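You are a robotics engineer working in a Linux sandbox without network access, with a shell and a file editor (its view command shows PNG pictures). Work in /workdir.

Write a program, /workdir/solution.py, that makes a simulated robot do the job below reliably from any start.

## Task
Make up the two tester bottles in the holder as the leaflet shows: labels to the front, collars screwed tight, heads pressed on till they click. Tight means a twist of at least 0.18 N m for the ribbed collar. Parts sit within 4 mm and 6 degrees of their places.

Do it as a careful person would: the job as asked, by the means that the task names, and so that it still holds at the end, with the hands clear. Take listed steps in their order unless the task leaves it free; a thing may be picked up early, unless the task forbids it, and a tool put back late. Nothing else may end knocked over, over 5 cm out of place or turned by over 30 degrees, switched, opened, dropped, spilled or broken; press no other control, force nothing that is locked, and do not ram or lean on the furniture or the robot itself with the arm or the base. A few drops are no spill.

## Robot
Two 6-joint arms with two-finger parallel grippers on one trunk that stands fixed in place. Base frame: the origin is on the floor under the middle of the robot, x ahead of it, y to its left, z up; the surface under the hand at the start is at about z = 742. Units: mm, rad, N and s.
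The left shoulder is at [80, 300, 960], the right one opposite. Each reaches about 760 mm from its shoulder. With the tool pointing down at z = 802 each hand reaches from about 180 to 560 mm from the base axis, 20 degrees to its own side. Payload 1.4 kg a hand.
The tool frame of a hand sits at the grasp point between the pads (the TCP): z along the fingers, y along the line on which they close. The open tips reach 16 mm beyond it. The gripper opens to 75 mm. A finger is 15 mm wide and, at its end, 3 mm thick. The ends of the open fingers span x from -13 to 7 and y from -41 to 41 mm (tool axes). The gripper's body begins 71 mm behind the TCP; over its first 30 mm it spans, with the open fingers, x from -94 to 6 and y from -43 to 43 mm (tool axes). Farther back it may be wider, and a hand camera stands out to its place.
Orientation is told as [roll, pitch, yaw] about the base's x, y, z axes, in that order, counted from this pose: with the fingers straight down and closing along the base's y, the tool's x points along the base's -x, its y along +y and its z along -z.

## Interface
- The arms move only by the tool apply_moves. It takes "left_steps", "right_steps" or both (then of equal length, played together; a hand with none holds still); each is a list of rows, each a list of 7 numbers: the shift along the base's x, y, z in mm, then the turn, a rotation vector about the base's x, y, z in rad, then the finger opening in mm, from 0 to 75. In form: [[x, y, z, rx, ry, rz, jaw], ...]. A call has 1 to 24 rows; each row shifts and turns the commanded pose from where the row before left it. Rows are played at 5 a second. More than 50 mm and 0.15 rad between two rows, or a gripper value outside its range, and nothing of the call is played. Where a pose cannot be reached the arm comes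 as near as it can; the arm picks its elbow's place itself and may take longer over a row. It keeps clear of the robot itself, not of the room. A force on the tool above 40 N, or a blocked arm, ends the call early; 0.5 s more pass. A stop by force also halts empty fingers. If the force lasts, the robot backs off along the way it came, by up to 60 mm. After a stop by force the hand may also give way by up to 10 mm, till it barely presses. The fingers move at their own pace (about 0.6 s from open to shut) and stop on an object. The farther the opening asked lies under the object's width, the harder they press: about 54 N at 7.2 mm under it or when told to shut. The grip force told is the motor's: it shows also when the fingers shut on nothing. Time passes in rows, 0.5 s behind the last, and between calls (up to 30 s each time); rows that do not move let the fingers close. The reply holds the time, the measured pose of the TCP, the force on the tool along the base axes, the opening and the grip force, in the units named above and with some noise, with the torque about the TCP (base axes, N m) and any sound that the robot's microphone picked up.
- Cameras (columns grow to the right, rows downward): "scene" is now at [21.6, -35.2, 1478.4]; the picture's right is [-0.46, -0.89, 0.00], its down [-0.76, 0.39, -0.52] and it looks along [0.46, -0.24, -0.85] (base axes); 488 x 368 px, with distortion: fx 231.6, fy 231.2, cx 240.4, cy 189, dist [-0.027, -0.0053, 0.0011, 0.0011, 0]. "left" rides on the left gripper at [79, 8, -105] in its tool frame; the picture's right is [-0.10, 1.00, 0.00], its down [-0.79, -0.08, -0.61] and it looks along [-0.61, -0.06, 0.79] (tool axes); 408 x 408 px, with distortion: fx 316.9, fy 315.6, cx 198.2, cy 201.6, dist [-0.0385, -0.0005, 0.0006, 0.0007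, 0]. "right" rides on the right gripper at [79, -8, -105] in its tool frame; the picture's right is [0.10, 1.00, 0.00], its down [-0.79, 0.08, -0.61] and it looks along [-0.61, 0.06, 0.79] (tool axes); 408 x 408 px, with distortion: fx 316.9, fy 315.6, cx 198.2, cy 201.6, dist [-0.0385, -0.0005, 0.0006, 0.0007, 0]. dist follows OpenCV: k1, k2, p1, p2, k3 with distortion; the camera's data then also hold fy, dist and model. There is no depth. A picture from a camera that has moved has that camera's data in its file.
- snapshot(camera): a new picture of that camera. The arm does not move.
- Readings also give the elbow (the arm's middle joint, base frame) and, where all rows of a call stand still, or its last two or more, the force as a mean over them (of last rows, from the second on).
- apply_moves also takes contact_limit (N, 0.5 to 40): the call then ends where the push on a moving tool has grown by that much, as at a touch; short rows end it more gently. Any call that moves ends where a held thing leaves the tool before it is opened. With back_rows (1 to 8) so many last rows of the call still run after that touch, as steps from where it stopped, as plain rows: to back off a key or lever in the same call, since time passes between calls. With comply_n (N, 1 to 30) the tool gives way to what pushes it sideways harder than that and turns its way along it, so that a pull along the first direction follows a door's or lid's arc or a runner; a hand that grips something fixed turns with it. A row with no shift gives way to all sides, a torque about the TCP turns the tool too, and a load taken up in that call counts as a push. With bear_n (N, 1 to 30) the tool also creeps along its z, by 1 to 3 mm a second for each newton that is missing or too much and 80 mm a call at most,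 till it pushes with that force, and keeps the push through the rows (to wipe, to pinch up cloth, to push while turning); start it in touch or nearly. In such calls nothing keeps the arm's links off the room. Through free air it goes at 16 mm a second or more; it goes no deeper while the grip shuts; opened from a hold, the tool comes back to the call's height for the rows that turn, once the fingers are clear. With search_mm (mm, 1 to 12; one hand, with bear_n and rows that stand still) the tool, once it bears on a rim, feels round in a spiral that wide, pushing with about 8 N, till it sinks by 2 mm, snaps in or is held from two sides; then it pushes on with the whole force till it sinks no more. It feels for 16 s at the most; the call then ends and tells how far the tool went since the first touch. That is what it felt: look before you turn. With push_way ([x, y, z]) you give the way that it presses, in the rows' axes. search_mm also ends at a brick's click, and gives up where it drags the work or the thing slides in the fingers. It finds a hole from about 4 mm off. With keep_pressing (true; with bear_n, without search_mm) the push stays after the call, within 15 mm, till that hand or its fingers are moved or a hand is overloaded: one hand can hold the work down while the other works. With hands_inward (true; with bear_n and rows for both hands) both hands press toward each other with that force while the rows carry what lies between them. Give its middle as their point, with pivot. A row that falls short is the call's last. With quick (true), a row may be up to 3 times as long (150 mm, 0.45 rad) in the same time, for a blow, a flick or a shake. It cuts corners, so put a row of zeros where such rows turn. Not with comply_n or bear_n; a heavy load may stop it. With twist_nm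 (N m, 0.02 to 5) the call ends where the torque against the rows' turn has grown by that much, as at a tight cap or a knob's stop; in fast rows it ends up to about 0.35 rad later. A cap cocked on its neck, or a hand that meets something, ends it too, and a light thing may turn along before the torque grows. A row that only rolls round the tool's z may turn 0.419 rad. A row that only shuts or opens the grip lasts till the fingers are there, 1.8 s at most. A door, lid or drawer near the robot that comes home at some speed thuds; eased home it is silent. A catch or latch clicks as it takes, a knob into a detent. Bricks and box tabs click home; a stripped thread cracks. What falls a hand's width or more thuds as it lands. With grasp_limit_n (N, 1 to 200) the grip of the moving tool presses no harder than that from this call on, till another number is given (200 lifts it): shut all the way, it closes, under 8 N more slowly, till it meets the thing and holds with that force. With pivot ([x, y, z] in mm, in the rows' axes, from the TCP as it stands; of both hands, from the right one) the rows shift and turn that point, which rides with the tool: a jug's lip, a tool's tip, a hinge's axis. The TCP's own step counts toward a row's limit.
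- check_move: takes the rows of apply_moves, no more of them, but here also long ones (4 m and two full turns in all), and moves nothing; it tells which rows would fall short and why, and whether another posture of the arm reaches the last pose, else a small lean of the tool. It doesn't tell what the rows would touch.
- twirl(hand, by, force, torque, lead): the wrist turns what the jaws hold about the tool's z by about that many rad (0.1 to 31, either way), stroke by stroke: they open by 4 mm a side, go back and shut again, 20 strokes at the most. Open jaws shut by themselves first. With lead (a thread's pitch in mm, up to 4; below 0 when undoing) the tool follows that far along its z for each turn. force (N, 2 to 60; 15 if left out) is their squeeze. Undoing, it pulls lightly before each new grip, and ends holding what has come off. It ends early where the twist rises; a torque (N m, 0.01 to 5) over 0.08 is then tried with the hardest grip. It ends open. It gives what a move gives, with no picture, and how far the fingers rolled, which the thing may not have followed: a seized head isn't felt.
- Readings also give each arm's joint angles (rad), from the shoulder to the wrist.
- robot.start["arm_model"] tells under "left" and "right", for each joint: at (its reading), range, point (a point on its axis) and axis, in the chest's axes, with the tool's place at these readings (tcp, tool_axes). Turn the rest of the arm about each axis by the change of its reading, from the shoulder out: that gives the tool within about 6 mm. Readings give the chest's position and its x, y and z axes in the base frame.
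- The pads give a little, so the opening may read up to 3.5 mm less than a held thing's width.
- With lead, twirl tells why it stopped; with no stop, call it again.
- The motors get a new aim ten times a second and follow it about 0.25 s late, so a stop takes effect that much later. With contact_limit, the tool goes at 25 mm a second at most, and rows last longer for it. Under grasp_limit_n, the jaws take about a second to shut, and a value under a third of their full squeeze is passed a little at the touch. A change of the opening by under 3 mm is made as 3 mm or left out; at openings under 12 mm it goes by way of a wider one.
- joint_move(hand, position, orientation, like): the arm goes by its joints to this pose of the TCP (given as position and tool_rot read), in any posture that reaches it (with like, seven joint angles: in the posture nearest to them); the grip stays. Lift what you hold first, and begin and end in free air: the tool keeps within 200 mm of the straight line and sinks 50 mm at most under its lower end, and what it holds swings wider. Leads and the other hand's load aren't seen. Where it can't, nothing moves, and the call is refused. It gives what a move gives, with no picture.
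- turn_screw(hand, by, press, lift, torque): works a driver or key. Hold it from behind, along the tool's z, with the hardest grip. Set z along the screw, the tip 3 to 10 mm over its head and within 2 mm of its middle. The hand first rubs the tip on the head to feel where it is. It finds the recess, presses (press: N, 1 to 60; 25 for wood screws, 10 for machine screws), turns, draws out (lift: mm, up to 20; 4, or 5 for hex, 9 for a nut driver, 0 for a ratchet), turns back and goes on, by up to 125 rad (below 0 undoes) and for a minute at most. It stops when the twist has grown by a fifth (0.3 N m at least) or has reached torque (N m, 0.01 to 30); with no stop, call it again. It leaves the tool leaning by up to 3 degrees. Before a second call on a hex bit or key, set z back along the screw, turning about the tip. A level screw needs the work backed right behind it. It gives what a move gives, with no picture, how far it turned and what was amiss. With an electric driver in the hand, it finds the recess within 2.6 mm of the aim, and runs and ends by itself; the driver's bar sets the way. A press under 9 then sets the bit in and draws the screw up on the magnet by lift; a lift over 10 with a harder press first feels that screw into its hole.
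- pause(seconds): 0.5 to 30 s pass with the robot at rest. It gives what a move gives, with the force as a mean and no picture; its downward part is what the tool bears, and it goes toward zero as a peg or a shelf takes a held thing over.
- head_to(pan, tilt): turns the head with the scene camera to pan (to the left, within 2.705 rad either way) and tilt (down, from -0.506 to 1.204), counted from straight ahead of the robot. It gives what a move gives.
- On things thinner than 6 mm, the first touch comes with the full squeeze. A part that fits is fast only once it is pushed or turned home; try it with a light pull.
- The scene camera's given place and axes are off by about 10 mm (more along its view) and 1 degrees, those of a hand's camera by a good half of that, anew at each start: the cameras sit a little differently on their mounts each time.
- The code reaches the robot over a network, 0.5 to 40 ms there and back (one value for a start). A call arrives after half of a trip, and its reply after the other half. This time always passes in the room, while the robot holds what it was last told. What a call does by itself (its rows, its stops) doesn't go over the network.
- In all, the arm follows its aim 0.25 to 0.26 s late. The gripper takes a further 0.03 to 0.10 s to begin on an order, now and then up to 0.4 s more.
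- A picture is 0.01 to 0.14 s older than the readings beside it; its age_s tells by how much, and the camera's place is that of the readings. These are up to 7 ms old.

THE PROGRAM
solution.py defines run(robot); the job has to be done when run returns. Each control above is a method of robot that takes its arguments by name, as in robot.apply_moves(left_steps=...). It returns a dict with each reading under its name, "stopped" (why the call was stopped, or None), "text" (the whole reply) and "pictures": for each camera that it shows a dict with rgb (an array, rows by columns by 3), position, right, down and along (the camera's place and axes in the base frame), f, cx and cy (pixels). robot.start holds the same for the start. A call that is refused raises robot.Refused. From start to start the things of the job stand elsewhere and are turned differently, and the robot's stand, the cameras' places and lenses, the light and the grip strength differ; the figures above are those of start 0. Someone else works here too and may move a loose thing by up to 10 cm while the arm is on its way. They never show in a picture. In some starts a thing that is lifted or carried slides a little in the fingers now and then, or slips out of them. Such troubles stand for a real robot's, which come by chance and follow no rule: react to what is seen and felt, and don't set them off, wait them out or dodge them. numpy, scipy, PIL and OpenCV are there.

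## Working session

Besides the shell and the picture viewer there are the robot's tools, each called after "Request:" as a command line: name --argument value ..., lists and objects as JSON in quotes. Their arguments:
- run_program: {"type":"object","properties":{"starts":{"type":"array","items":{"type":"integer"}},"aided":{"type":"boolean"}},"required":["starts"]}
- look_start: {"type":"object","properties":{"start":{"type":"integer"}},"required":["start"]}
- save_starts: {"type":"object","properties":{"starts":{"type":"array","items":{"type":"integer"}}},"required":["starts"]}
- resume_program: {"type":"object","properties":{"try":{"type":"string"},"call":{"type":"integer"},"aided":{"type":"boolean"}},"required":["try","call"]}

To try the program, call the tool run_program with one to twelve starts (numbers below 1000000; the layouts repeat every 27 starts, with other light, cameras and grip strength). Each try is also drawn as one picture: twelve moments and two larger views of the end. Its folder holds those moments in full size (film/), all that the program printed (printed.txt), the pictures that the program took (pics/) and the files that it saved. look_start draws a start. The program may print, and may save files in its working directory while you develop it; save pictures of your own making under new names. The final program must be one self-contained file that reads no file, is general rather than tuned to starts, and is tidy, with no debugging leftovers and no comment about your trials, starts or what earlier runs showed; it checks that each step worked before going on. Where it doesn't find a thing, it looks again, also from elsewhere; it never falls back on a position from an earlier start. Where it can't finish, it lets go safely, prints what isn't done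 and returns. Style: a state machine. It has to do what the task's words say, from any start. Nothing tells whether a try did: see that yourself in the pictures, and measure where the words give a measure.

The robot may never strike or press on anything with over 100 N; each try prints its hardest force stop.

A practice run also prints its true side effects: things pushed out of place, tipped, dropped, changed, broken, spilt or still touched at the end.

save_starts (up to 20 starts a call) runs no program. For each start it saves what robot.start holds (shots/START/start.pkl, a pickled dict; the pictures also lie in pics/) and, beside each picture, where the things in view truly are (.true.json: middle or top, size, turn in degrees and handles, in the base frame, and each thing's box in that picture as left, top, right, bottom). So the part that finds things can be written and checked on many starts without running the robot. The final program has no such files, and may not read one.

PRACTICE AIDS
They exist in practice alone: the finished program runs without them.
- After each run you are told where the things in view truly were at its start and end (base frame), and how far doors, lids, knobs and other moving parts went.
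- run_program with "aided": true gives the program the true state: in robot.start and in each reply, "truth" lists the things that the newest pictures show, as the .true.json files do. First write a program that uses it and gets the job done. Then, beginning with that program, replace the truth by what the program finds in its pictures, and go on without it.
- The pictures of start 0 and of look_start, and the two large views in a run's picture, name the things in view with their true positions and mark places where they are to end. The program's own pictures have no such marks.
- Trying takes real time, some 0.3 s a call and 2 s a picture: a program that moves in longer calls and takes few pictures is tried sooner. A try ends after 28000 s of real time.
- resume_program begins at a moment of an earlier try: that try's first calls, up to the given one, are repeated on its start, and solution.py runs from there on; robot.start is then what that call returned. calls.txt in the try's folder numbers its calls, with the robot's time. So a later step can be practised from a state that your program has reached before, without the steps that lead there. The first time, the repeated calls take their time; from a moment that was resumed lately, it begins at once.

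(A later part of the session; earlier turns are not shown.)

View /workdir/runs/079_start378/film.png

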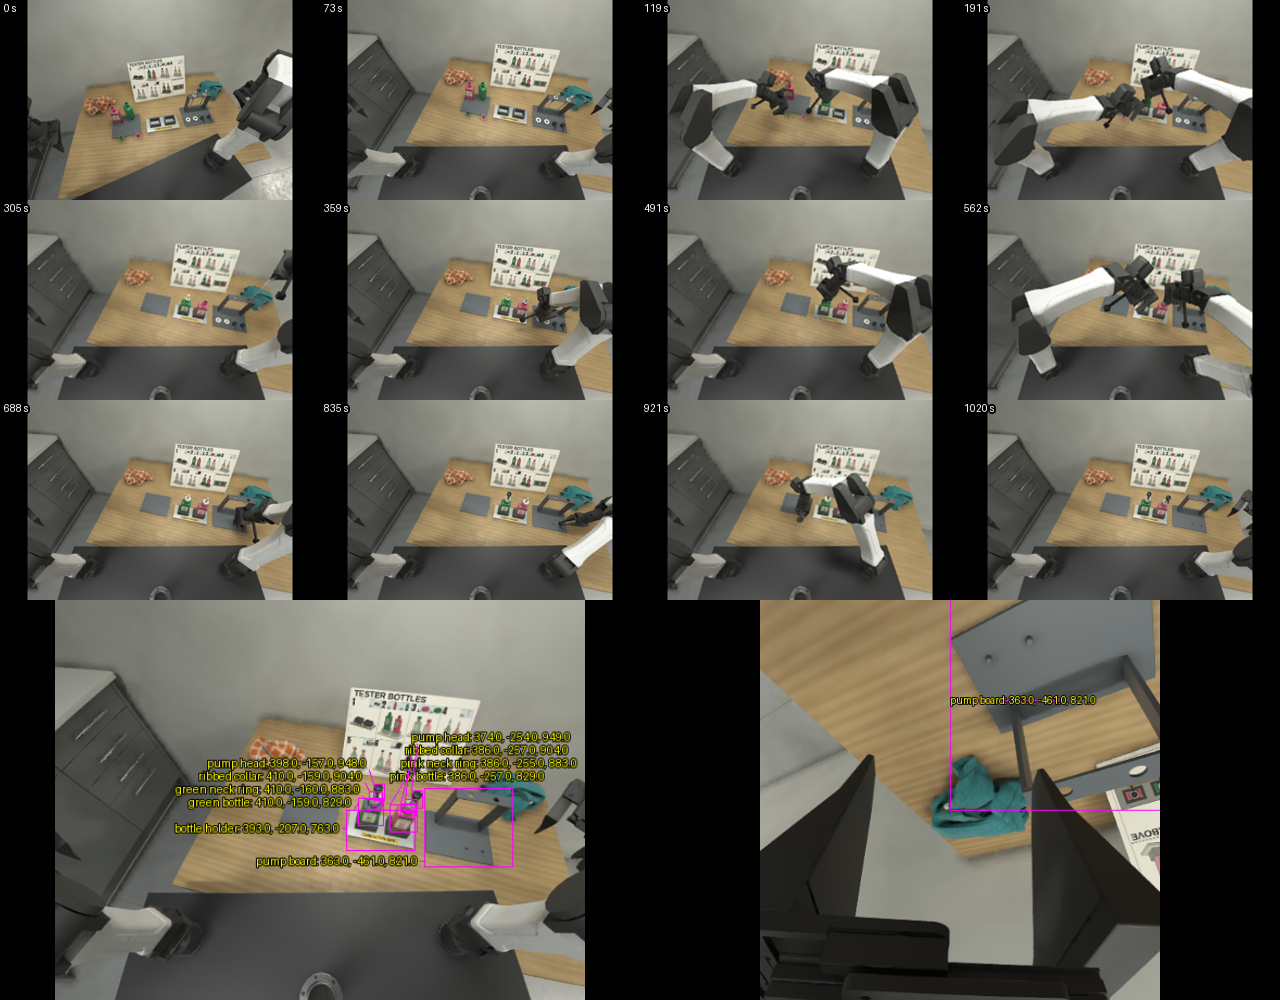

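Request:
resume_program --try "079_start378" --call 631 --aided true

```text
start 378: the program ran to its end; ended at 1110 s after 74 calls; force stops 0; side effects: none; picture: runs/081_start378/film.png
truly, at the start (base frame, mm): green bottle middle [530.0, -23.0, 825.0], turned 27.0 degrees; green neck ring middle [397.0, 76.0, 748.0], turned -99.0 degrees; pump middle [417.0, -440.0, 850.0], turned -104.0 degrees; pink bottle middle [531.0, 63.0, 825.0], turned -104.0 degrees; pink neck ring middle [371.0, -28.0, 748.0], turned 112.0 degrees; pump middle [400.0, -508.0, 850.0], turned -104.0 degrees; ribbed collar middle [342.0, -377.0, 755.0], turned -104.0 degrees; pump head middle [305.0, -473.0, 756.0], turned -104.0 degrees; ribbed collar middle [329.0, -428.0, 755.0], turned -104.0 degrees; pump head middle [293.0, -522.0, 756.0], turned -104.0 degrees; pump board middle [362.0, -462.0, 821.0], turned -104.0 degrees; bottle board middle [480.0, 23.0, 741.0], turned -104.0 degrees
truly, at the end (base frame, mm): green bottle middle [410.0, -160.0, 829.0], turned -105.0 degrees; green neck ring middle [411.0, -160.0, 883.0], turned -97.0 degrees; pink bottle middle [386.0, -257.0, 829.0], turned -106.0 degrees; pink neck ring middle [386.0, -256.0, 883.0], turned 74.0 degrees; ribbed collar middle [410.0, -160.0, 904.0], turned -25.0 degrees; pump head middle [398.0, -156.0, 948.0], turned -106.0 degrees; ribbed collar middle [386.0, -257.0, 904.0], turned -40.0 degrees; pump head middle [374.0, -254.0, 949.0], turned -106.0 degrees; pump board middle [363.0, -461.0, 821.0], turned -104.0 degrees; bottle holder middle [393.0, -207.0, 763.0], turned -104.0 degrees
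green free -0.01 | Nm@deg -0.01@0 0.05@0 0.02@0 0.06@0 0.24@0 0.33@0 0.42@1 0.33@1 0.29@1 0.29@2 0.32@2 0.28@2 0.25@2 0.40@2 0.37@2 0.35@2 0.32@2
pink free -0.03 | Nm@deg 0.00@0 0.01@0 0.13@-1 0.24@-1 0.41@0 0.51@0
```

Request:
resume_program --try "079_start379" --call 584 --aided true

```text
start 379: the program ran to its end; ended at 896 s after 70 calls; force stops 0; side effects: none; picture: runs/082_start379/film.png
truly, at the start (base frame, mm): green bottle middle [578.0, 166.0, 834.0], turned -107.0 degrees; green neck ring middle [472.0, 256.0, 757.0], turned -87.0 degrees; pump middle [498.0, -234.0, 859.0], turned -102.0 degrees; pink bottle middle [608.0, 261.0, 834.0], turned -107.0 degrees; pink neck ring middle [524.0, 217.0, 760.0], turned 19.0 degrees; pump middle [483.0, -303.0, 859.0], turned -102.0 degrees; ribbed collar middle [426.0, -142.0, 762.0], turned -21.0 degrees; pump head middle [387.0, -271.0, 765.0], turned -102.0 degrees; ribbed collar middle [410.0, -225.0, 764.0], turned -102.0 degrees; pump head middle [376.0, -320.0, 765.0], turned -102.0 degrees; bottle board middle [555.0, 225.0, 750.0], turned -107.0 degrees; pump board middle [443.0, -259.0, 830.0], turned -102.0 degrees; bottle holder middle [467.0, -3.0, 772.0], turned -102.0 degrees
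truly, at the end (base frame, mm): green bottle middle [482.0, 45.0, 838.0], turned -104.0 degrees; green neck ring middle [481.0, 45.0, 892.0], turned -105.0 degrees; pump middle [482.0, 44.0, 863.0], turned -53.0 degrees; pink bottle middle [461.0, -53.0, 838.0], turned -104.0 degrees; pink neck ring middle [461.0, -53.0, 892.0], turned -38.0 degrees; ribbed collar middle [482.0, 45.0, 913.0], turned -97.0 degrees; pump head middle [449.0, -50.0, 957.0], turned -104.0 degrees; ribbed collar middle [461.0, -53.0, 913.0], turned -91.0 degrees; pump head middle [470.0, 47.0, 957.0], turned -104.0 degrees; pump board middle [443.0, -259.0, 830.0], turned -102.0 degrees
green free 0.02 | Nm@deg -0.02@1 0.00@1 0.02@0 0.14@1 0.30@1 0.53@0
pink free 0.0 | Nm@deg 0.04@0 0.02@0 0.02@0 0.19@1 0.42@1 0.48@0 0.45@0 0.38@1 0.36@1 0.31@1 0.38@2 0.42@1 0.47@1 0.55@1
```

Request:
resume_program --try "079_start377" --call 611 --aided true

```text
start 377: the program ran to its end; ended at 989 s after 75 calls; force stops 0; side effects: none; picture: runs/083_start377/film.png
truly, at the start (base frame, mm): green bottle middle [552.0, 47.0, 819.0], turned -104.0 degrees; green neck ring middle [444.0, 165.0, 741.0], turned 83.0 degrees; pump middle [459.0, -357.0, 844.0], turned -104.0 degrees; pink bottle middle [581.0, 157.0, 819.0], turned -33.0 degrees; pink neck ring middle [458.0, 94.0, 745.0], turned -171.0 degrees; pump middle [442.0, -425.0, 844.0], turned -104.0 degrees; ribbed collar middle [369.0, -274.0, 749.0], turned 1.0 degrees; pump head middle [346.0, -390.0, 750.0], turned -104.0 degrees; ribbed collar middle [371.0, -345.0, 749.0], turned -104.0 degrees; pump head middle [333.0, -460.0, 750.0], turned 61.0 degrees; pump board middle [404.0, -380.0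, 815.0], turned -104.0 degrees; bottle holder middle [437.0, -125.0, 757.0], turned -104.0 degrees; bottle board middle [525.0, 105.0, 735.0], turned -104.0 degrees
truly, at the end (base frame, mm): green bottle middle [454.0, -78.0, 823.0], turned -106.0 degrees; green neck ring middle [454.0, -78.0, 877.0], turned 71.0 degrees; pink bottle middle [429.0, -175.0, 823.0], turned -106.0 degrees; pink neck ring middle [430.0, -175.0, 877.0], turned 139.0 degrees; ribbed collar middle [454.0, -78.0, 898.0], turned 8.0 degrees; pump head middle [442.0, -75.0, 942.0], turned -107.0 degrees; ribbed collar middle [429.0, -175.0, 898.0], turned -34.0 degrees; pump head middle [417.0, -172.0, 942.0], turned -107.0 degrees; pump board middle [404.0, -380.0, 815.0], turned -104.0 degrees
green free -0.03 | Nm@deg -0.01@0 0.10@0 0.11@0 0.20@-1 0.36@0 0.50@0 0.61@1
pink free -0.04 | Nm@deg -0.02@0 -0.02@1 0.15@0 0.21@1 0.25@2 0.38@3 0.36@4 0.36@5 0.46@5 0.33@6 0.23@7 0.13@10 0.04@11 0.04@12 0.16@12 0.23@11 0.29@11
```

Request:
resume_program --try "079_start376" --call 598 --aided true

```text
start 376: the program ran to its end; ended at 878 s after 64 calls; force stops 0; side effects: none; picture: runs/084_start376/film.png
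truly, at the start (base frame, mm): green bottle middle [534.0, 226.0, 836.0], turned 3.0 degrees; green neck ring middle [501.0, 359.0, 762.0], turned 104.0 degrees; pump middle [594.0, -184.0, 861.0], turned -89.0 degrees; pink bottle middle [560.0, 326.0, 836.0], turned -97.0 degrees; pink neck ring middle [454.0, 241.0, 762.0], turned 26.0 degrees; pump middle [595.0, -254.0, 861.0], turned -89.0 degrees; ribbed collar middle [505.0, -142.0, 766.0], turned -89.0 degrees; pump head middle [494.0, -244.0, 767.0], turned -89.0 degrees; ribbed collar middle [506.0, -194.0, 766.0], turned -89.0 degrees; pump head middle [494.0, -294.0, 767.0], turned -89.0 degrees; bottle board middle [514.0, 281.0, 752.0], turned -97.0 degrees; pump board middle [546.0, -219.0, 832.0], turned -89.0 degrees; bottle holder middle [513.0, 35.0, 774.0], turned -89.0 degrees; teal t-shirt middle [769.0, -425.0, 776.0], its own corners (two of the hem, then the upper outer ends) [[832.0, -443.0, 750.0], [803.0, -356.0, 750.0], [772.0, -329.0, 749.0], [814.0, -507.0, 749.0]], the middle of its top edge [669.0, -406.0, 750.0], 20% lying open; orange towel middle [742.0, 493.0, 774.0], its own corners [[791.0, 376.0, 749.0], [697.0, 501.0, 751.0], [783.0, 534.0, 785.0], [779.0, 416.0, 791.0]], 17% lying open
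truly, at the end (base frame, mm): green bottle middle [517.0, 85.0, 840.0], turned -91.0 degrees; green neck ring middle [517.0, 86.0, 894.0], turned 35.0 degrees; pump middle [518.0, 86.0, 865.0], turned -42.0 degrees; pink bottle middle [518.0, -15.0, 840.0], turned -91.0 degrees; pink neck ring middle [519.0, -15.0, 894.0], turned -15.0 degrees; pump middle [519.0, -14.0, 865.0], turned -64.0 degrees; ribbed collar middle [517.0, 85.0, 915.0], turned -106.0 degrees; pump head middle [505.0, 86.0, 959.0], turned -91.0 degrees; ribbed collar middle [518.0, -15.0, 915.0], turned -86.0 degrees; pump head middle [506.0, -14.0, 959.0], turned -92.0 degrees
green free 0.01 | Nm@deg 0.02@0 0.03@0 0.04@0 0.10@0 0.35@0 0.38@0 0.49@0 0.66@0
pink free -0.05 | Nm@deg -0.01@0 0.08@0 0.06@0 0.14@-1 0.37@-1 0.52@0
```

Request:
resume_program --try "079_start375" --call 559 --aided true

```text
start 375: the program ran to its end; ended at 875 s after 64 calls; force stops 0; side effects: none; picture: runs/085_start375/film.png
truly, at the start (base frame, mm): green bottle middle [496.0, 183.0, 819.0], turned -110.0 degrees; green neck ring middle [453.0, 244.0, 745.0], turned 50.0 degrees; pump middle [582.0, -216.0, 844.0], turned -83.0 degrees; pink bottle middle [545.0, 286.0, 819.0], turned -157.0 degrees; pink neck ring middle [411.0, 186.0, 745.0], turned 27.0 degrees; pump middle [591.0, -285.0, 844.0], turned -83.0 degrees; ribbed collar middle [489.0, -184.0, 749.0], turned -83.0 degrees; pump head middle [490.0, -287.0, 750.0], turned -83.0 degrees; ribbed collar middle [496.0, -236.0, 749.0], turned -83.0 degrees; pump head middle [496.0, -337.0, 750.0], turned -83.0 degrees; bottle board middle [475.0, 243.0, 735.0], turned -110.0 degrees
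truly, at the end (base frame, mm): green bottle middle [475.0, 43.0, 823.0], turned -85.0 degrees; green neck ring middle [474.0, 42.0, 877.0], turned -13.0 degrees; pump middle [476.0, 43.0, 848.0], turned -55.0 degrees; pink bottle middle [488.0, -57.0, 823.0], turned -85.0 degrees; pink neck ring middle [487.0, -57.0, 877.0], turned -20.0 degrees; pump middle [488.0, -56.0, 848.0], turned -60.0 degrees; ribbed collar middle [475.0, 43.0, 898.0], turned -40.0 degrees; pump head middle [463.0, 42.0, 942.0], turned -86.0 degrees; ribbed collar middle [488.0, -56.0, 898.0], turned -22.0 degrees; pump head middle [476.0, -57.0, 942.0], turned -86.0 degrees
green free 0.03 | Nm@deg 0.01@0 0.06@0 0.02@-1 0.14@0 0.31@0 0.42@1 0.55@1
pink free -0.02 | Nm@deg -0.01@0 0.02@0 0.01@0 0.09@0 0.26@1 0.48@1 0.63@2
```

```bash
cd /workdir && grep -n "_yaw" -A8 dev/z_dev.py | head -60; echo ----; cat runs/083_start377/printed.txt; echo ----; cat runs/079_start377/printed.txt; echo ---; tail -45 runs/083_start377/calls.txt | cut -c1-260
```

```text
50:                log(f"   c{_L['calls']} t{r['clock']:.0f} {h[0]} n{len(R)} d{R[:, :3].sum(0)} r{R[:, 3:6].sum(0) / DEG} j{R[-1, 6]:.0f} {o or ''} -> {np.array(r[h + '_position'])} F{np.array(r[h + '_contact_force'])} M{r[h + '_moment']} g{r[h + '_finger_gap']}/{r[h + '_finger_force']} {(r['stopped'] or '')[:70]} {extra or ''}{_yaw(r)}")
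51-            elif n != 'head_to':
52-                log(f"   c{_L['calls']} {n} {kw}", {k: v for k, v in r.items() if not k.startswith(('chest', 'head', 'text', 'pictures', 'truth')) and not any(x in k for x in ('elbow', 'joint', 'rot'))})
53-            return r
54-        return call
55-_NM = {'holder': 'bottle holder', 'green ring': 'green neck ring', 'pink ring': 'pink neck ring', 'collar': 'ribbed collar', 'head': 'pump head'}
56-def _true(t):
57-    c = carry(t.pose, t.shape.middle)
58-    T = [x for x in _L['truth'] if x['name'] == _NM.get(t.name, t.name)]
--
60:def _yaw(r):
61-    job = _L['job']
62-    if job.state is not State.TIGHTEN or not r.get('truth'): return ''
63-    _L['truth'] = r['truth']; a, b = _true(job.step.part), _true(job.step.base)
64-    return f" Y{(b['yaw'] - a['yaw']) % 360:.0f}" if a and b else ''
65-def _rel(job):
66-    st = job.step
67-    if not st or not st.part.known: return ''
68-    p = st.part; o = ''
----
green free -0.03 | Nm@deg -0.01@0 0.10@0 0.11@0 0.20@-1 0.36@0 0.50@0 0.61@1
pink free -0.04 | Nm@deg -0.02@0 -0.02@1 0.15@0 0.21@1 0.25@2 0.38@3 0.36@4 0.36@5 0.46@5 0.33@6 0.23@7 0.13@10 0.04@11 0.04@12 0.16@12 0.23@11 0.29@11
----
Both testers are made up.
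---
642 930.9 s apply_moves
643 931.9 s apply_moves
644 933.0 s apply_moves
645 934.2 s apply_moves
646 935.3 s apply_moves
647 936.2 s apply_moves
648 938.4 s apply_moves
649 942.5 s apply_moves
650 945.5 s apply_moves
651 946.6 s apply_moves
652 946.7 s snapshot
653 949.2 s apply_moves
654 949.3 s snapshot
655 952.7 s apply_moves
656 952.7 s snapshot
657 955.1 s apply_moves
658 957.9 s apply_moves
659 958.0 s snapshot
660 960.0 s apply_moves
661 960.0 s snapshot
662 961.7 s apply_moves
663 961.8 s snapshot
664 963.1 s apply_moves
665 964.8 s apply_moves
666 965.8 s apply_moves
667 966.7 s apply_moves
668 967.7 s apply_moves
669 968.6 s apply_moves
670 969.5 s apply_moves
671 970.6 s apply_moves
672 971.5 s apply_moves
673 972.5 s apply_moves
674 973.4 s apply_moves
675 974.4 s apply_moves
676 975.3 s apply_moves
677 976.2 s apply_moves
678 977.2 s apply_moves
679 978.1 s apply_moves
680 979.1 s apply_moves
681 980.0 s apply_moves
682 981.0 s apply_moves
683 982.1 s apply_moves
684 983.9 s apply_moves
685 986.0 s apply_moves
686 989.4 s apply_moves
```

```bash
cd /workdir && ls runs/083_start377 runs/083_start377/pics | head -60; grep -n "def tighten" -B2 -A110 final_v13.py | head -260
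```

```text
runs/083_start377:
calls.txt
film
film.png
log.txt
pics
printed.txt
solution.py
st

runs/083_start377/pics:
665_left.json
665_left.png
666_right.json
666_right.png
668_left.json
668_left.png
670_left.json
670_left.png
672_right.json
672_right.png
675_right.json
675_right.png
676_scene.json
676_scene.png
677_scene.json
677_scene.png
679_right.json
679_right.png
681_right.json
681_right.png
683_right.json
683_right.png
686_right.json
686_right.png
688_right.json
688_right.png
690_right.json
690_right.png
706_right.json
706_right.png
708_right.json
708_right.png
710_right.json
710_right.png
714_right.json
714_right.png
716_right.json
716_right.png
718_right.json
718_right.png
2344-        return State.CHOOSE
2345-
2346:    def tighten(self):
2347-        """Takes the collar with a grip that has room to turn, and screws it tight."""
2348-        step, world = self.step, self.world
2349-        arm, tools = self.planner.stroke(step)
2350-        hand, grips = self.hands[arm], inverse(step.goal) @ tools
2351-        self.transfer = Transfer(arm, step.hold, grips[0])
2352-        self.helper.park()
2353-        hand.open(min(hand.opening, step.hold.opening))
2354-        hand.travel(backed_off(shift(step.proud * Z) @ tools[0]))
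2355-        hand.open(step.hold.opening)
2356-        world.jostle(world.stack_on(step.base), step.setbacks * spread(0.5, (1, 1, 0)), step.base.pose)
2357-        step.placed = not self.eyes.track(step.part, arm.name, spread(1, (1, 1, step.proud)), step.goal).bad
2358-        self.expect(step.placed)
2359-        proud = np.clip(origin(step.offset)[2], 0, step.proud)
2360-        hand.move(shift(proud * Z) @ step.goal @ grips[0])
2361-        self.eyes.look(arm.name)
2362-        tight = self.screw(grips, proud)
2363-        hand.withdraw()
2364-        world.jostle(world.stack_on(step.base), spread((0.1, 0.1, 2), (1.5, 1.5, 0)), step.base.pose)
2365-        for each in self.steps:
2366-            if each.base is step.base and each.placed:
2367-                play = 1.2 if each.part in world.rings else 0.4
2368-                world.put(each.part, each.goal, spread((0.2, 0.2, 0), (play, play, 2 if each is step else 0.3)), step.base,
2369-                          frame=step.goal)
2370-        if not self.eyes.look(arm.name)[step.part].good or not step.sits() or not tight:
2371-            raise Trouble("it did not go down tight")
2372-        step.done = True
2373-        return State.CHOOSE
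2374-
2375-    def screw(self, grips, proud):
2376-        """Turns the collar stroke by stroke until it keeps withstanding the twist from a new grip and is seen to stay
2377-        as the fingers let go; tells whether it came to that. The longer it has withstood, the more the pads may skid."""
2378-        step, hand, arm = self.step, self.hand, self.hand.arm
2379-        swept, withstood = np.abs(np.unwrap(heading(grips)) - heading(grips[0])), []
2380-        for _ in range(int(6 * np.pi / swept[-1]) + 10 * PROOFS):
2381-            heights = np.maximum(proud - swept / (2 * np.pi) * THREAD_PITCH, 0)
2382-            hand.shut(FIRM_GRIP)
2383-            start, tools = arm.pose, shift(np.outer(heights - 0.7 * (proud > 0), Z)) @ step.goal @ grips
2384-            resisted = hand.twist(tools, *(PROVING if withstood else SCREWING))
2385-            turned = -heading(arm.pose @ inverse(start))
2386-            withstood, proud = ([*withstood, turned], 0.0) if resisted else ([], heights[-1])
2387-            self.world.put(step.part, self.as_turned(step.goal, proud), spread(0, 0), beside=step.part)
2388-            leeway = SKID * len(withstood)
2389-            if len(withstood) > PROOFS and max(withstood[-PROOFS:]) < leeway and self.spring_back() < STILL + leeway / 40:
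2390-                return True
2391-            hand.open(step.hold.opening)
2392-            hand.follow(arm.solve(shift(proud * Z) @ step.goal @ grips[swept <= max(turned, 0)][::-1]), 45)
2393-        return False
2394-
2395-    def spring_back(self):
2396-        """Lets go of a tight collar and sees how far its ribs and the bottle turn at that."""
2397-        step, hand = self.step, self.hand
2398-        angle, ribs = self.eyes.turning(step.part, step.base, hand.arm.name)
2399-        hand.open(step.hold.opening)
2400-        new_angle, new_ribs = self.eyes.turning(step.part, step.base, hand.arm.name)
2401-        reach = len(ribs) // RIBS // 2
2402-        slip = max(range(-reach, reach), key=lambda places: np.roll(ribs, places) @ new_ribs)
2403-        return np.hypot(2 * np.pi * slip / len(ribs), new_angle - angle)
2404-
2405-    def recover(self):
2406-        """Gets the hands clear after a setback, and notes a part that has left the fingers or its place. A part that
2407-        has caught is never pulled at; any other part that keeps giving trouble is taken anew."""
2408-        step = self.step
2409-        hands = sorted(self.hands.values(), key=lambda hand: hand.load is not None)
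2410-        for hand in hands:
2411-            hand.keep_still()
2412-            if hand.load and hand.arm.gap < EMPTY_GAP:
2413-                self.world.lose(hand.load)
2414-            if hand.load and self.has_caught():
2415-                return State.RELEASE
2416-            with contextlib.suppress(Trouble):
2417-                hand.get_clear()
2418-        if step.part.hand and step.setbacks % 2 == 0:
2419-            return State.SET_ASIDE
2420-        for hand in hands:
2421-            if not hand.load:
2422-                hand.park()
2423-        if step.missing:
2424-            step.missing = False
2425-            self.world.lose(step.part)
2426-        return self.fallback
2427-
2428-    def finish(self):
2429-        """Puts down what is still held, draws the hands clear and tells what is not done."""
2430-        for means in (self.release,) if self.step.is_past(self.step.entry) else (self.set_aside, self.release):
2431-            with contextlib.suppress(*self.failures):
2432-                if self.step.part.hand:
2433-                    means()
2434-        for hand in self.hands.values():
2435-            with contextlib.suppress(*self.failures):
2436-                hand.get_clear()
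2437-                hand.park()
2438-        undone = [str(step) for step in self.steps if not (step.placed and step.done)]
2439-        print("Not done: " + "; ".join(undone) if undone else "Both testers are made up.")
2440-        return State.DONE
2441-
2442-
2443-def run(robot):
2444-    Job(robot).run()
```

```bash
cd /workdir && tail -32 runs/083_start377/log.txt | cut -c1-230; echo; tail -30 runs/081_start378/log.txt | cut -c1-230 | head -5; grep -n "^PROVING\|^SCREWING\|^PROOFS\|^SKID\|^STILL\|^FIRM_GRIP" final_v13.py; grep -n "def twist" -A40 final_v13.py
```

```text
   c45 t958 r n11 d[42.1 84.1 43.1] r[  8.3 -18.3 -61.9] j48  -> [ 400.  -170.4  980.9] F[-0.1 -1.2  1.4] M[-0.02, 0.09, 0.02] g47.4/0.1   Y276
  p16 r ho34:86 pubo179:96 grbo138:86 pibo119:98 grri65:70 piri73:72 pu022:85 pu118:87 co087:92 co199:89 he087:80 he1101:81 seat[0.1 0.1 0.4] ax[-0.3 -0.1] btilt0.2 T[-0.1  0.1  0.7] T[-0.   0.1  0.3]
   c47 t960 r n6 d[ 16.5  -1.6 -47.7] r[ 0.  -0.1 -0.1] j48  -> [ 416.1 -171.6  933.2] F[0.9 0.1 2.6] M[-0.06, 0.02, -0.03] g47.4/0.0   Y276
  p17 r ho100:88 pubo150:94 grbo184:89 pibo185:99 grri81:72 piri94:65 pu037:82 pu131:90 co0100:90 co1123:83 he057:83 he1106:82 seat[0.1 0.1 0.4] ax[-0.4 -0.1] btilt0.2 T[ 0.1 -0.   0.6] T[0.1 0.  0.2]
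   c49 t962 r n4 d[ 10.2  -2.8 -28.1] r[ 0.  -0.  -0.1] j48  -> [ 427.4 -174.7  906.1] F[0.6 0.2 2.4] M[-0.02, 0.0, -0.03] g47.4/0.2   Y276
  p18 r ho129:93 pubo130:92 grbo121:95 pibo226:98 grri55:69 piri101:75 pu019:100 pu147:93 co061:93 co1134:88 he040:81 he1132:69 seat[0.1 0.1 0.4] ax[-0.3 -0.1] btilt0.2 T[ 0.4 -0.1  0.6] T[ 0.4 -0.   0.2]
   c51 t963 r n2 d[-0.2  0.2  0. ] r[0.  0.  0.2] j48  -> [ 427.4 -174.7  906.1] F[-1.3  0.   1.3] M[-0.06, 0.0, -0.04] g47.4/0.1   Y276
   c52 t965 r n3 d[0. 0. 0.] r[0. 0. 0.] j0 {'grasp_limit_n': 45} -> [ 427.2 -174.2  905.8] F[1.8 0.1 0.1] M[-0.03, -0.02, 0.03] g30.9/40.2   Y276
   c53 t966 r n2 d[-0.1  0.1 -0.2] r[0.  0.  0.1] j0  -> [ 427.4 -174.3  905.6] F[0.9 0.3 3.1] M[-0.04, 0.05, -0.02] g30.9/40.4   Y276
   c54 t967 r n2 d[-0.1  0.1 -0.1] r[ 0.   0.1 -1. ] j0  -> [ 427.9 -174.3  905.7] F[-1.4 -0.7  2. ] M[-0.02, 0.0, -0.02] g30.9/40.2   Y277
   c55 t968 r n2 d[-0.2  0.1 -0.1] r[ 0.  -0.  -1.2] j0  -> [ 427.4 -174.5  905.8] F[0.6 0.1 0.5] M[-0.01, -0.08, 0.15] g30.9/40.3   Y276
   c56 t969 r n2 d[-0.1  0.2 -0.2] r[-0.   0.1 -1.3] j0  -> [ 427.6 -173.9  905.8] F[3.3 1.1 2.3] M[-0.11, 0.04, 0.21] g30.9/39.8   Y277
   c57 t970 r n2 d[-0.1  0.  -0.2] r[ 0.1 -0.  -1.3] j0  -> [ 427.1 -173.8  905.5] F[-0.4 -0.2  2.4] M[-0.02, -0.2, 0.25] g30.9/40.4   Y278
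   c58 t971 r n2 d[ 0.   0.  -0.1] r[-0.   0.  -1.2] j0  -> [ 427.3 -173.5  905.7] F[5.1 1.2 3.9] M[-0.03, 0.22, 0.38] g30.9/40.3   Y279
   c59 t972 r n2 d[-0.  -0.  -0.1] r[ 0.   0.  -1.3] j0  -> [ 427.5 -173.7  905.4] F[-4.8 -1.7  1.5] M[0.02, -0.09, 0.36] g30.9/39.9   Y280
   c60 t972 r n2 d[-0.1  0.1 -0. ] r[ 0.  -0.  -1.2] j0  -> [ 427.2 -173.4  905.6] F[-0.9 -1.7  0. ] M[-0.03, -0.04, 0.36] g30.9/39.8   Y281
   c61 t973 r n2 d[ 0.  -0.  -0.1] r[-0.   0.  -1.2] j0  -> [ 427.1 -173.3  905.7] F[-2.1 -1.8 -0.1] M[0.03, 0.03, 0.46] g30.9/40.0   Y281
   c62 t974 r n2 d[ 0.1 -0.  -0.1] r[ 0.   0.  -1.3] j0  -> [ 427.8 -173.2  905.1] F[-1.5 -1.6  1.2] M[-0.04, -0.04, 0.33] g30.8/39.2   Y282
   c63 t975 r n2 d[-0.1 -0.   0.1] r[ 0.  0. -1.] j0  -> [ 427.6 -173.6  905.2] F[ 0.6 -0.1  5.4] M[-0.08, 0.06, 0.23] g30.8/39.0   Y283
   c64 t976 r n2 d[-0.1  0.1  0. ] r[-0.   0.1 -0.9] j0  -> [ 427.5 -173.   905. ] F[3.  1.6 3.6] M[-0.07, 0.07, 0.13] g30.8/39.2   Y286
   c65 t977 r n2 d[-0.  -0.   0.1] r[-0.   0.1 -0.7] j0  -> [ 427.9 -173.5  904.8] F[-2.7 -0.4  4.5] M[-0.04, 0.08, 0.04] g30.8/39.2   Y287
   c66 t978 r n2 d[-0.1  0.1  0.1] r[-0.1  0.  -0.7] j0  -> [ 427.7 -173.   905.2] F[-2.7 -1.   0.3] M[-0.03, -0.09, 0.04] g30.8/39.1   Y288
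   c67 t979 r n2 d[-0.1 -0.   0. ] r[-0.1  0.1 -0.8] j0  -> [ 427.9 -172.8  905.4] F[-2.4 -1.2  0.6] M[-0.05, -0.06, 0.16] g30.8/39.5   Y288
   c68 t980 r n2 d[-0.1 -0.1 -0. ] r[-0.1  0.  -0.9] j0  -> [ 427.8 -173.   905.2] F[-1.4 -1.5  2.3] M[-0.02, -0.12, 0.23] g30.8/39.0   Y287
   c69 t981 r n2 d[-0.1  0.   0. ] r[-0.   0.  -1.1] j0  -> [ 427.2 -172.   905.6] F[ 0.8 -0.6  0.3] M[0.01, 0.1, 0.29] g30.8/38.5   Y287
   c70 t982 r n2 d[0. 0. 0.] r[0. 0. 0.] j48  -> [ 426.2 -173.1  904.6] F[-4.4 -2.  -1.1] M[-0.01, -0.08, 0.01] g47.8/0.0   Y288
   c71 t984 r n6 d[-0.3 -0.8 -0.1] r[ 0.1 -0.1  9.9] j48  -> [ 424.8 -173.6  903.7] F[-3.6 -2.  -1.6] M[0.1, -0.01, 0.0] g47.8/0.1   Y288
      lag [2.3 0.1 1.6] [ -3.7  -4.3   2.3 -14.8  -9.6 -29.2]
   c72 t986 r n8 d[-24.1   6.5  76.3] r[ 0.  -0.1  0.5] j48  -> [ 402.3 -167.3  979.1] F[ 0.  -0.7 -0.7] M[0.03, -0.02, 0.0] g47.8/0.1   Y288
      lag [0.  0.3 2.1] [  1.4  -9.5   5.5  -8.3  -0.2 -10.7]
   c73 t989 r n13 d[-165.8 -340.3   58.1] r[  9.2  12.5 -34.1] j48  -> [ 235.7 -508.9 1039. ] F[ 2.6 -2.7  3.3] M[-0.01, 0.1, -0.04] g47.8/0.1   Y288
end calls73 pics18 cpu8

      lag [1.8 0.9 2.9] [  0.3  -0.6  -8.4  -3.5  -4.5 -29. ]
   c46 t1075 r n14 d[-146.3 -343.5   54.7] r[  9.7  11.7 -37.5] j48  -> [ 235.4 -502.8 1037.3] F[ 1.6 -2.4  1.7] M[-0.02, 0.03, -0.06] g48.2/0.0   Y280
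      lag [2.  2.3 1.5] [  2.2  -5.7  -0.4  -0.1 -20.8 -22.7]
   c47 t1078 r n13 d[-34.6 167.2 -93.9] r[  3.7 -10.7  81.9] j48  -> [ 200.2 -335.5  943.5] F[ 0.2 -0.9  0.8] M[-0.01, 0.04, -0.05] g48.2/0.1   Y295
   c48 t1079 r n2 d[0. 0. 0.] r[0. 0. 0.] j75  -> [ 200.1 -335.7  943.5] F[ 0.8 -0.5 -0.1] M[-0.01, 0.0, 0.0] g74.9/0.1   Y295
1881:FIRM_GRIP, HARDEST_PRESS, EMPTY_GAP = 45, 31, 2
1882:SCREWING, PROVING = (29, 0.45), (11, 0.38)  # the pace of a stroke and the twist that ends it
1883:PROOFS = 3  # how often in a row a tight collar has to withstand the twist anew
1884:SKID = 1 * DEG  # how far the hand may turn in such a proof, for each stroke that the collar has withstood
1885:STILL = 0.6 * DEG  # a collar that seems to turn less than this has stayed
1665:    def twist(self, tools, stride, torque):
1666-        """Turns what is gripped along a row of poses; tells whether the twist rose to the torque."""
1667-        try:
1668-            self.follow(self.arm.solve(tools[1:]), stride, twist_nm=torque)
1669-        except Trouble:
1670-            if "torque" not in (self.reply["stopped"] or ""):
1671-                raise
1672-            return True
1673-        return False
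1674-
1675-    def press(self, tool, newtons):
1676-        """Presses straight down through a pose, harder and harder up to a force; tells whether it clicked.
1677-        The aim leads by what each soft joint gives, so that the tool does not swerve."""
1678-        arm = self.arm
1679-        for push in np.arange(1.0, 30, 1.5):
1680-            sunk = np.clip(origin(tool)[2] - origin(arm.pose)[2], -10, 20)
1681-            torques = push * np.concatenate([np.cross(Z, origin(arm.pose)), -Z]) @ arm.joint_twists() / 1000
1682-            self.follow([arm.solve(shift(-sunk * Z) @ tool) + self.GIVE_PER_NM * torques], 10)
1683-            if any(sound in str(self.reply.get("heard")) for sound in ("snap", "click")):
1684-                return True
1685-            if self.bearing() > newtons:
1686-                break
1687-        return False
1688-
1689-    def margin(self):
1690-        """The room to keep on a free way, given how well the hand's place among the things is known."""
1691-        doubts = [self.world.doubt(fixture, self.arm, self.arm.pose)[3:] for fixture in self.world.floor_heights]
1692-        return 15 + 3 * np.linalg.norm(doubts, axis=1).min()
1693-
1694-    def sweep(self, waypoints, stride=40):
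1695-        """Moves through free air by the joints, after which the tool stands at its aim."""
1696-        self.follow(np.vstack([np.linspace(a, b, 40)[1:] for a, b in zip(waypoints, waypoints[1:])]), stride)
1697-        lag = self.lag()
1698-        if lag > 3:
1699-            self.aim = self.arm.read_pose
1700-        return lag
1701-
1702-    def travel(self, tool):
1703-        """Goes to a pose on a free way."""
1704-        for _ in range(2):
1705-            if self.sweep(self.planner.route(self.arm, self.arm.solve(tool), self.margin()), 28 if self.load else 40) < 6:
```

Request:
resume_program --try "079_start374" --call 623 --aided true

```text
start 374: the program ran to its end; ended at 965 s after 64 calls; force stops 0; side effects: none; picture: runs/086_start374/film.png
truly, at the start (base frame, mm): green bottle middle [450.0, 308.0, 830.0], turned -84.0 degrees; green neck ring middle [322.0, 435.0, 754.0], turned 70.0 degrees; pump middle [563.0, -79.0, 855.0], turned -77.0 degrees; pink bottle middle [422.0, 446.0, 830.0], turned 119.0 degrees; pink neck ring middle [433.0, 367.0, 756.0], turned 4.0 degrees; pump middle [578.0, -147.0, 855.0], turned -77.0 degrees; ribbed collar middle [468.0, -56.0, 760.0], turned -77.0 degrees; pump head middle [478.0, -159.0, 761.0], turned -77.0 degrees; ribbed collar middle [479.0, -107.0, 760.0], turned -77.0 degrees; pump head middle [489.0, -208.0, 761.0], turned -77.0 degrees; pump board middle [524.0, -124.0, 826.0], turned -77.0 degrees; bottle holder middle [439.0, 118.0, 768.0], turned -77.0 degrees; bottle board middle [405.0, 354.0, 746.0], turned -84.0 degrees; teal t-shirt middle [785.0, -279.0, 770.0], its own corners (two of the hem, then the upper outer ends) [[850.0, -283.0, 744.0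], [803.0, -204.0, 744.0], [767.0, -185.0, 743.0], [846.0, -350.0, 743.0]], the middle of its top edge [683.0, -281.0, 744.0], 20% lying open
truly, at the end (base frame, mm): green bottle middle [433.0, 168.0, 834.0], turned -79.0 degrees; green neck ring middle [433.0, 169.0, 888.0], turned -77.0 degrees; pink bottle middle [454.0, 71.0, 834.0], turned -79.0 degrees; pink neck ring middle [453.0, 71.0, 888.0], turned -44.0 degrees; pump middle [455.0, 71.0, 859.0], turned -25.0 degrees; ribbed collar middle [454.0, 71.0, 909.0], turned -125.0 degrees; pump head middle [420.0, 166.0, 953.0], turned -79.0 degrees; ribbed collar middle [433.0, 168.0, 909.0], turned -65.0 degrees; pump head middle [442.0, 69.0, 953.0], turned -79.0 degrees; bottle board middle [405.0, 354.0, 746.0], turned -84.0 degrees; orange towel middle [568.0, 614.0, 769.0], its own corners [[641.0, 509.0, 744.0], [523.0, 613.0, 746.0], [600.0, 662.0, 779.0], [620.0, 546.0, 785.0]], 17% lying open
green free 0.04 | Nm@deg 0.04@0 0.09@0 0.04@0 0.20@0 0.37@0 0.57@0
pink free 0.01 | Nm@deg -0.02@0 0.00@0 0.02@0 0.17@0 0.31@0 0.47@0 0.70@1
```

Request:
resume_program --try "079_start373" --call 567 --aided true

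```text
start 373: the program ran to its end; ended at 897 s after 66 calls; force stops 0; side effects: none; picture: runs/087_start373/film.png
truly, at the start (base frame, mm): green bottle middle [564.0, 50.0, 836.0], turned 164.0 degrees; green neck ring middle [482.0, 173.0, 761.0], turned 70.0 degrees; pump middle [500.0, -355.0, 861.0], turned -103.0 degrees; pink bottle middle [587.0, 137.0, 836.0], turned 137.0 degrees; pink neck ring middle [480.0, 114.0, 762.0], turned 163.0 degrees; pump middle [485.0, -423.0, 861.0], turned -103.0 degrees; ribbed collar middle [426.0, -260.0, 765.0], turned -138.0 degrees; pump head middle [389.0, -390.0, 767.0], turned -103.0 degrees; ribbed collar middle [412.0, -344.0, 766.0], turned -103.0 degrees; pump head middle [378.0, -439.0, 767.0], turned -103.0 degrees; bottle board middle [556.0, 110.0, 752.0], turned -103.0 degrees; pump board middle [446.0, -378.0, 832.0], turned -103.0 degrees; teal t-shirt middle [614.0, -631.0, 776.0], its own corners (two of the hem, then the upper outer ends) [[672.0, -662.0, 750.0], [663.0, -571.0, 750.0], [639.0, -538.0, 749.0], [639.0, -720.0, 749.0]], the middle of its top edge [522.0, -588.0, 750.0], 20% lying open; orange towel middle [803.0, 269.0, 775.0], its own corners [[823.0, 143.0, 750.0], [762.0, 287.0, 752.0], [852.0, 299.0, 786.0], [820.0, 186.0, 791.0]], 17% lying open; bottle holder middle [473.0, -123.0, 774.0], turned -103.0 degrees
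truly, at the end (base frame, mm): green bottle middle [489.0, -75.0, 840.0], turned -105.0 degrees; green neck ring middle [489.0, -75.0, 894.0], turned 66.0 degrees; pink bottle middle [467.0, -173.0, 840.0], turned -105.0 degrees; pink neck ring middle [466.0, -173.0, 894.0], turned 115.0 degrees; ribbed collar middle [489.0, -75.0, 915.0], turned 168.0 degrees; pump head middle [477.0, -72.0, 959.0], turned -104.0 degrees; ribbed collar middle [467.0, -173.0, 915.0], turned -39.0 degrees; pump head middle [454.0, -170.0, 959.0], turned -104.0 degrees; pump board middle [446.0, -378.0, 832.0], turned -103.0 degrees
green free 0.0 | Nm@deg 0.01@0 0.02@1 0.03@0 0.12@1 0.30@1 0.33@1 0.46@1 0.51@2
pink free -0.04 | Nm@deg 0.02@0 0.02@0 0.02@0 0.19@0 0.26@1 0.43@1 0.54@1
```

Request:
resume_program --try "079_start372" --call 546 --aided true

```text
start 372: the program ran to its end; ended at 852 s after 75 calls; force stops 0; side effects: none; picture: runs/088_start372/film.png
truly, at the start (base frame, mm): green bottle middle [494.0, 297.0, 825.0], turned -87.0 degrees; green neck ring middle [423.0, 402.0, 751.0], turned -33.0 degrees; pump middle [522.0, -117.0, 850.0], turned -87.0 degrees; pink bottle middle [493.0, 437.0, 825.0], turned -120.0 degrees; pink neck ring middle [419.0, 274.0, 751.0], turned 61.0 degrees; pump middle [525.0, -187.0, 850.0], turned -87.0 degrees; ribbed collar middle [432.0, -78.0, 755.0], turned -87.0 degrees; pump head middle [424.0, -181.0, 756.0], turned -87.0 degrees; ribbed collar middle [435.0, -130.0, 755.0], turned -87.0 degrees; pump head middle [427.0, -230.0, 756.0], turned -87.0 degrees; bottle holder middle [433.0, 99.0, 763.0], turned -87.0 degrees; bottle board middle [451.0, 345.0, 741.0], turned -87.0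 degrees; pump board middle [476.0, -154.0, 821.0], turned -87.0 degrees
truly, at the end (base frame, mm): green bottle middle [436.0, 149.0, 829.0], turned -87.0 degrees; green neck ring middle [435.0, 149.0, 883.0], turned -93.0 degrees; pump middle [437.0, 149.0, 854.0], turned -53.0 degrees; pink bottle middle [441.0, 49.0, 829.0], turned -89.0 degrees; pink neck ring middle [440.0, 49.0, 883.0], turned 23.0 degrees; pump middle [442.0, 49.0, 854.0], turned -55.0 degrees; ribbed collar middle [436.0, 149.0, 904.0], turned -112.0 degrees; pump head middle [424.0, 148.0, 948.0], turned -85.0 degrees; ribbed collar middle [441.0, 49.0, 904.0], turned -95.0 degrees; pump head middle [428.0, 49.0, 948.0], turned -89.0 degrees; bottle board middle [451.0, 345.0, 741.0], turned -87.0 degrees
green free 0.06 | Nm@deg 0.02@0 0.00@-1 0.06@0 0.11@0 0.23@-1 0.46@-1 0.60@0
pink free 0.03 | Nm@deg 0.01@0 0.09@-1 0.04@-1 0.06@0 0.06@1 0.06@2 0.04@3 0.07@4 0.08@5 0.04@6 0.06@8 0.05@8 0.05@10 0.04@10 0.05@11 0.07@12 0.07@13
```

```bash
cd /workdir && cut -c1-200 runs/088_start372/log.txt | grep -v "^  p\|lag" | sed -n '1,6p;28,56p'; ls -l --time-style=full-iso runs/079_start372 runs/078_* runs/079_start380 | head -40; ls -l --time-style=full-iso runs/079_start372/pics | sed -n '2,3p;$p'; ls runs/079_start372/pics | wc -l; ls runs/079_start372/film; cat runs/079_start372/printed.txt; ls -l --time-style=full-iso final_v13.py; nproc
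```

```text
   c1 t768 l n2 d[0. 0. 0.] r[0. 0. 0.] j35  -> [ 248.   507.  1033.8] F[-0.7 -0.1 -0.9] M[0.04, -0.03, -0.01] g36.6/0.0  
   c3 t770 l n2 d[0. 0. 0.] r[0. 0. 0.] j75  -> [ 248.   506.9 1033.8] F[-0.4 -0.6 -1. ] M[0.01, 0.01, 0.02] g74.7/0.1  
   c5 t770 r n2 d[0. 0. 0.] r[0. 0. 0.] j35  -> [ 235.5 -502.8 1034.8] F[ 1.1 -1.4  0.6] M[0.02, 0.02, 0.01] g34.8/0.0  
   c7 t772 r n2 d[0. 0. 0.] r[0. 0. 0.] j75  -> [ 235.5 -502.5 1034.9] F[-0.5  0.7 -0.9] M[0.02, 0.0, -0.01] g74.7/0.0  
   c11 t776 l n13 d[  10.1 -299.3  -41.5] r[ -2.5   3.7 -78.8] j75  -> [258.  209.4 993.3] F[ 1.5 -0.2  1.2] M[0.0, 0.02, 0.0] g74.7/0.1   Y25
   c13 t778 l n7 d[ 103.3   17.2 -136.6] r[-16.2 -18.  -26.4] j75  -> [362.7 226.3 856.3] F[ 0.6 -0.6  2. ] M[0.04, 0.07, 0.04] g74.7/0.0   Y25
   c42 t816 l n11 d[ -56.3 -122.2   31.9] r[ 5.8  5.1 57.4] j75  -> [301.  101.1 885.6] F[ 1.8 -0.7 -0.5] M[-0.05, 0.0, -0.07] g74.7/0.1   Y353
   c44 t818 l n2 d[0. 0. 0.] r[0. 0. 0.] j48  -> [301.5 101.4 885.4] F[ 0.1 -0.5 -0.6] M[-0.02, 0.01, -0.03] g47.7/0.1   Y353
   c45 t820 l n6 d[111.6 -59.1 104.1] r[ 0.3 -7.4  8.4] j48  -> [413.7  42.  989.1] F[-4.4  3.5 -3.1] M[-0.09, -0.01, 0.04] g47.7/0.1   Y353
   c47 t822 l n6 d[ 15.9   3.5 -46.8] r[ 0.3 -0.1 -0. ] j48  -> [429.3  45.9 944. ] F[-0.3 -0.3  0.1] M[0.0, -0.03, 0.02] g47.7/0.0   Y353
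   c49 t824 l n4 d[  9.6   1.3 -28.5] r[-0.1  0.1  0. ] j48  -> [438.9  47.  916.3] F[-1.7  0.3  0.5] M[0.06, 0.03, 0.03] g47.7/0.1   Y353
   c51 t825 l n2 d[-0.2  0.  -0.2] r[-0.1  0.1  0.1] j48  -> [438.2  47.6 915.5] F[ 0.5 -1.2 -0.2] M[0.0, 0.01, 0.03] g47.7/0.0   Y353
   c52 t827 l n3 d[0. 0. 0.] r[0. 0. 0.] j0 {'grasp_limit_n': 45} -> [438.5  46.8 916. ] F[ 1.4 -0.1  2.3] M[0.04, 0.05, 0.01] g31.1/43.5   Y353
   c53 t828 l n2 d[ 0.2 -0.2 -0.1] r[-0.1 -0.   0. ] j0  -> [438.6  46.7 916. ] F[ 0.5 -1.9  2.9] M[0.01, 0.09, 0.01] g31.1/43.6   Y353
   c54 t829 l n2 d[ 0.   0.2 -0.3] r[-0.   0.1 -1. ] j0  -> [439.6  47.5 916. ] F[-1.  -0.6  5.1] M[0.13, 0.01, 0.09] g31.1/43.5   Y352
   c55 t830 l n2 d[-0.3 -0.1 -0.3] r[ 0.  0. -1.] j0  -> [439.7  47.5 915.3] F[-5.3  4.   1.1] M[0.05, -0.01, 0.04] g31.1/43.2   Y352
   c56 t831 l n2 d[-0.3 -0.1 -0.1] r[-0.1  0.1 -1.1] j0  -> [439.3  47.5 915.3] F[-5.   1.8 -0.1] M[0.02, -0.06, 0.06] g31.1/43.6   Y353
   c57 t832 l n2 d[-0.2 -0.1 -0.1] r[-0.1  0.1 -1. ] j0  -> [439.5  47.7 915.4] F[ 0.9 -3.4  3. ] M[0.11, 0.04, 0.06] g31.1/43.2   Y354
   c58 t832 l n2 d[-0.3 -0.1 -0.2] r[-0.   0.1 -1.1] j0  -> [439.   47.6 915.2] F[-4.1  2.7  0.4] M[0.07, -0.04, 0.06] g31.1/43.5   Y355
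   c59 t834 l n2 d[-0.1 -0.1 -0.1] r[-0.   0.1 -1.1] j0  -> [438.9  47.2 915.3] F[ 2.1 -1.5  6.5] M[0.14, 0.1, 0.04] g31.1/43.4   Y356
   c60 t834 l n2 d[-0.1  0.  -0.2] r[-0.   0.1 -1. ] j0  -> [438.8  47.9 915.1] F[ 2.3 -3.1  4.2] M[0.1, 0.1, 0.07] g31.1/43.4   Y357
   c61 t835 l n2 d[-0.1 -0.1 -0.1] r[ 0.   0.1 -1.1] j0  -> [439.   47.5 915.3] F[-1.  1.  2.] M[0.03, 0.0, 0.08] g31.1/43.0   Y358
   c62 t836 l n2 d[-0.1 -0.  -0.2] r[ 0.  0. -1.] j0  -> [439.3  47.7 915.1] F[ 1.9 -1.5  5. ] M[0.07, 0.09, 0.04] g31.1/43.7   Y359
   c63 t837 l n2 d[-0.2 -0.1 -0.1] r[ 0.   0.1 -1. ] j0  -> [439.4  47.7 914.8] F[-4.   3.3  3.1] M[0.1, -0.09, 0.06] g31.1/43.4   Y1
   c64 t838 l n2 d[-0.3 -0.  -0.1] r[-0.   0.  -0.9] j0  -> [439.1  48.1 914.7] F[ 1.4 -1.9  4.4] M[0.1, 0.06, 0.05] g31.1/43.2   Y1
   c65 t839 l n2 d[-0.2 -0.1 -0. ] r[ 0.1  0.1 -1. ] j0  -> [439.1  48.  914.7] F[ 0.3 -1.6  5.8] M[0.21, 0.07, 0.05] g31.1/44.0   Y3
   c66 t840 l n2 d[-0.2 -0.1 -0.1] r[ 0.   0.1 -1. ] j0  -> [439.6  47.1 914.9] F[-2.5  2.2  1.5] M[0.09, -0.07, 0.04] g31.1/43.8   Y3
   c67 t841 l n2 d[-0.4  0.2 -0.1] r[ 0.  -0.  -1.1] j0  -> [439.3  46.8 914.8] F[ 0.1 -1.1  4.1] M[0.02, 0.03, 0.05] g31.1/44.0   Y4
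   c68 t842 l n2 d[-0.3  0.3 -0.1] r[-0.  0. -1.] j0  -> [439.3  47.5 914.5] F[-1.7  1.6  2.6] M[0.06, -0.08, 0.07] g31.1/43.1   Y5
   c69 t843 l n2 d[-0.3  0.1 -0. ] r[ 0.  0. -1.] j0  -> [439.3  47.5 914.5] F[ 1.6 -1.5  5.5] M[0.14, -0.03, 0.07] g31.1/44.0   Y6
   c70 t844 l n2 d[0. 0. 0.] r[0. 0. 0.] j48  -> [437.2  47.2 912.3] F[-1.9  2.   0.4] M[0.01, -0.03, 0.04] g48.1/0.1   Y6
   c71 t846 l n6 d[-0.1 -0.7  0.2] r[-0.2 -0.2  9.9] j48  -> [436.4  46.  912.3] F[-1.8  2.2 -1.1] M[-0.01, -0.02, -0.03] g48.1/0.0   Y6
   c72 t848 l n8 d[-25.2  -0.7  75.8] r[-0. -0. -0.] j48  -> [411.5  45.1 986.3] F[-1.2  2.2 -2.3] M[-0.07, -0.04, -0.02] g48.1/0.1   Y6
   c73 t852 l n16 d[-180.8  463.4   49.7] r[-10.6  18.1  46.9] j48  -> [ 231.6  510.7 1037. ] F[0.3 2.1 0.2] M[0.01, 0.03, -0.02] g48.1/0.0   Y6
end calls73 pics18 cpu7
runs/078_start341:
total 1372
-rw-r--r-- 1 agent agent    9920 1970-01-01 00:00:00.000000000 +0000 calls.txt
drwxr-xr-x 2 agent agent    4096 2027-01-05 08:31:00.138990813 +0000 film
-rw-r--r-- 1 agent agent 1205585 1970-01-01 00:00:00.000000000 +0000 film.png
-rw-r--r-- 1 agent agent   22350 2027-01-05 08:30:50.322843396 +0000 log.txt
drwxr-xr-x 2 agent agent    4096 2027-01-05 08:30:50.051101432 +0000 pics
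-rw-r--r-- 1 agent agent      91 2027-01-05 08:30:40.137202055 +0000 printed.txt
-rw-r--r-- 1 agent agent  136167 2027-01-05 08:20:05.966581629 +0000 solution.py
drwxr-xr-x 2 agent agent    4096 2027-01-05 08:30:50.318990509 +0000 st

runs/079_start372:
total 1260
-rw-r--r-- 1 agent agent   12277 1970-01-01 00:00:00.000000000 +0000 calls.txt
drwxr-xr-x 2 agent agent    4096 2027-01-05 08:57:26.195039852 +0000 film
-rw-r--r-- 1 agent agent 1117560 1970-01-01 00:00:00.000000000 +0000 film.png
drwxr-xr-x 2 agent agent   20480 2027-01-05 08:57:04.365559341 +0000 pics
-rw-r--r-- 1 agent agent      26 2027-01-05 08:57:11.207586982 +0000 printed.txt
-rw-r--r-- 1 agent agent  128905 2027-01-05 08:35:59.721955463 +0000 solution.py

runs/079_start380:
total 1324
-rw-r--r-- 1 agent agent   14059 1970-01-01 00:00:00.000000000 +0000 calls.txt
drwxr-xr-x 2 agent agent    4096 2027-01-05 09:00:53.103046249 +0000 film
-rw-r--r-- 1 agent agent 1176682 1970-01-01 00:00:00.000000000 +0000 film.png
drwxr-xr-x 2 agent agent   20480 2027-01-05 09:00:31.185564477 +0000 pics
-rw-r--r-- 1 agent agent     229 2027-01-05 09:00:37.292143531 +0000 printed.txt
-rw-r--r-- 1 agent agent  128905 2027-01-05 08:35:59.640827710 +0000 solution.py
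-rw-r--r-- 1 agent agent    275 1970-01-01 00:00:00.000000000 +0000 000_left.json
-rw-r--r-- 1 agent agent 212984 1970-01-01 00:00:00.000000000 +0000 000_left.png
-rw-r--r-- 1 agent agent 238544 1970-01-01 00:00:00.000000000 +0000 583_right.png
438
00_0s.png
01_59s.png
02_100s.png
03_134s.png
04_183s.png
05_251s.png
06_332s.png
07_428s.png
08_510s.png
09_579s.png
10_681s.png
11_766s.png
Both testers are made up.
-rw-r--r-- 1 agent agent 128905 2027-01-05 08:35:19.756115533 +0000 final_v13.py
2
```

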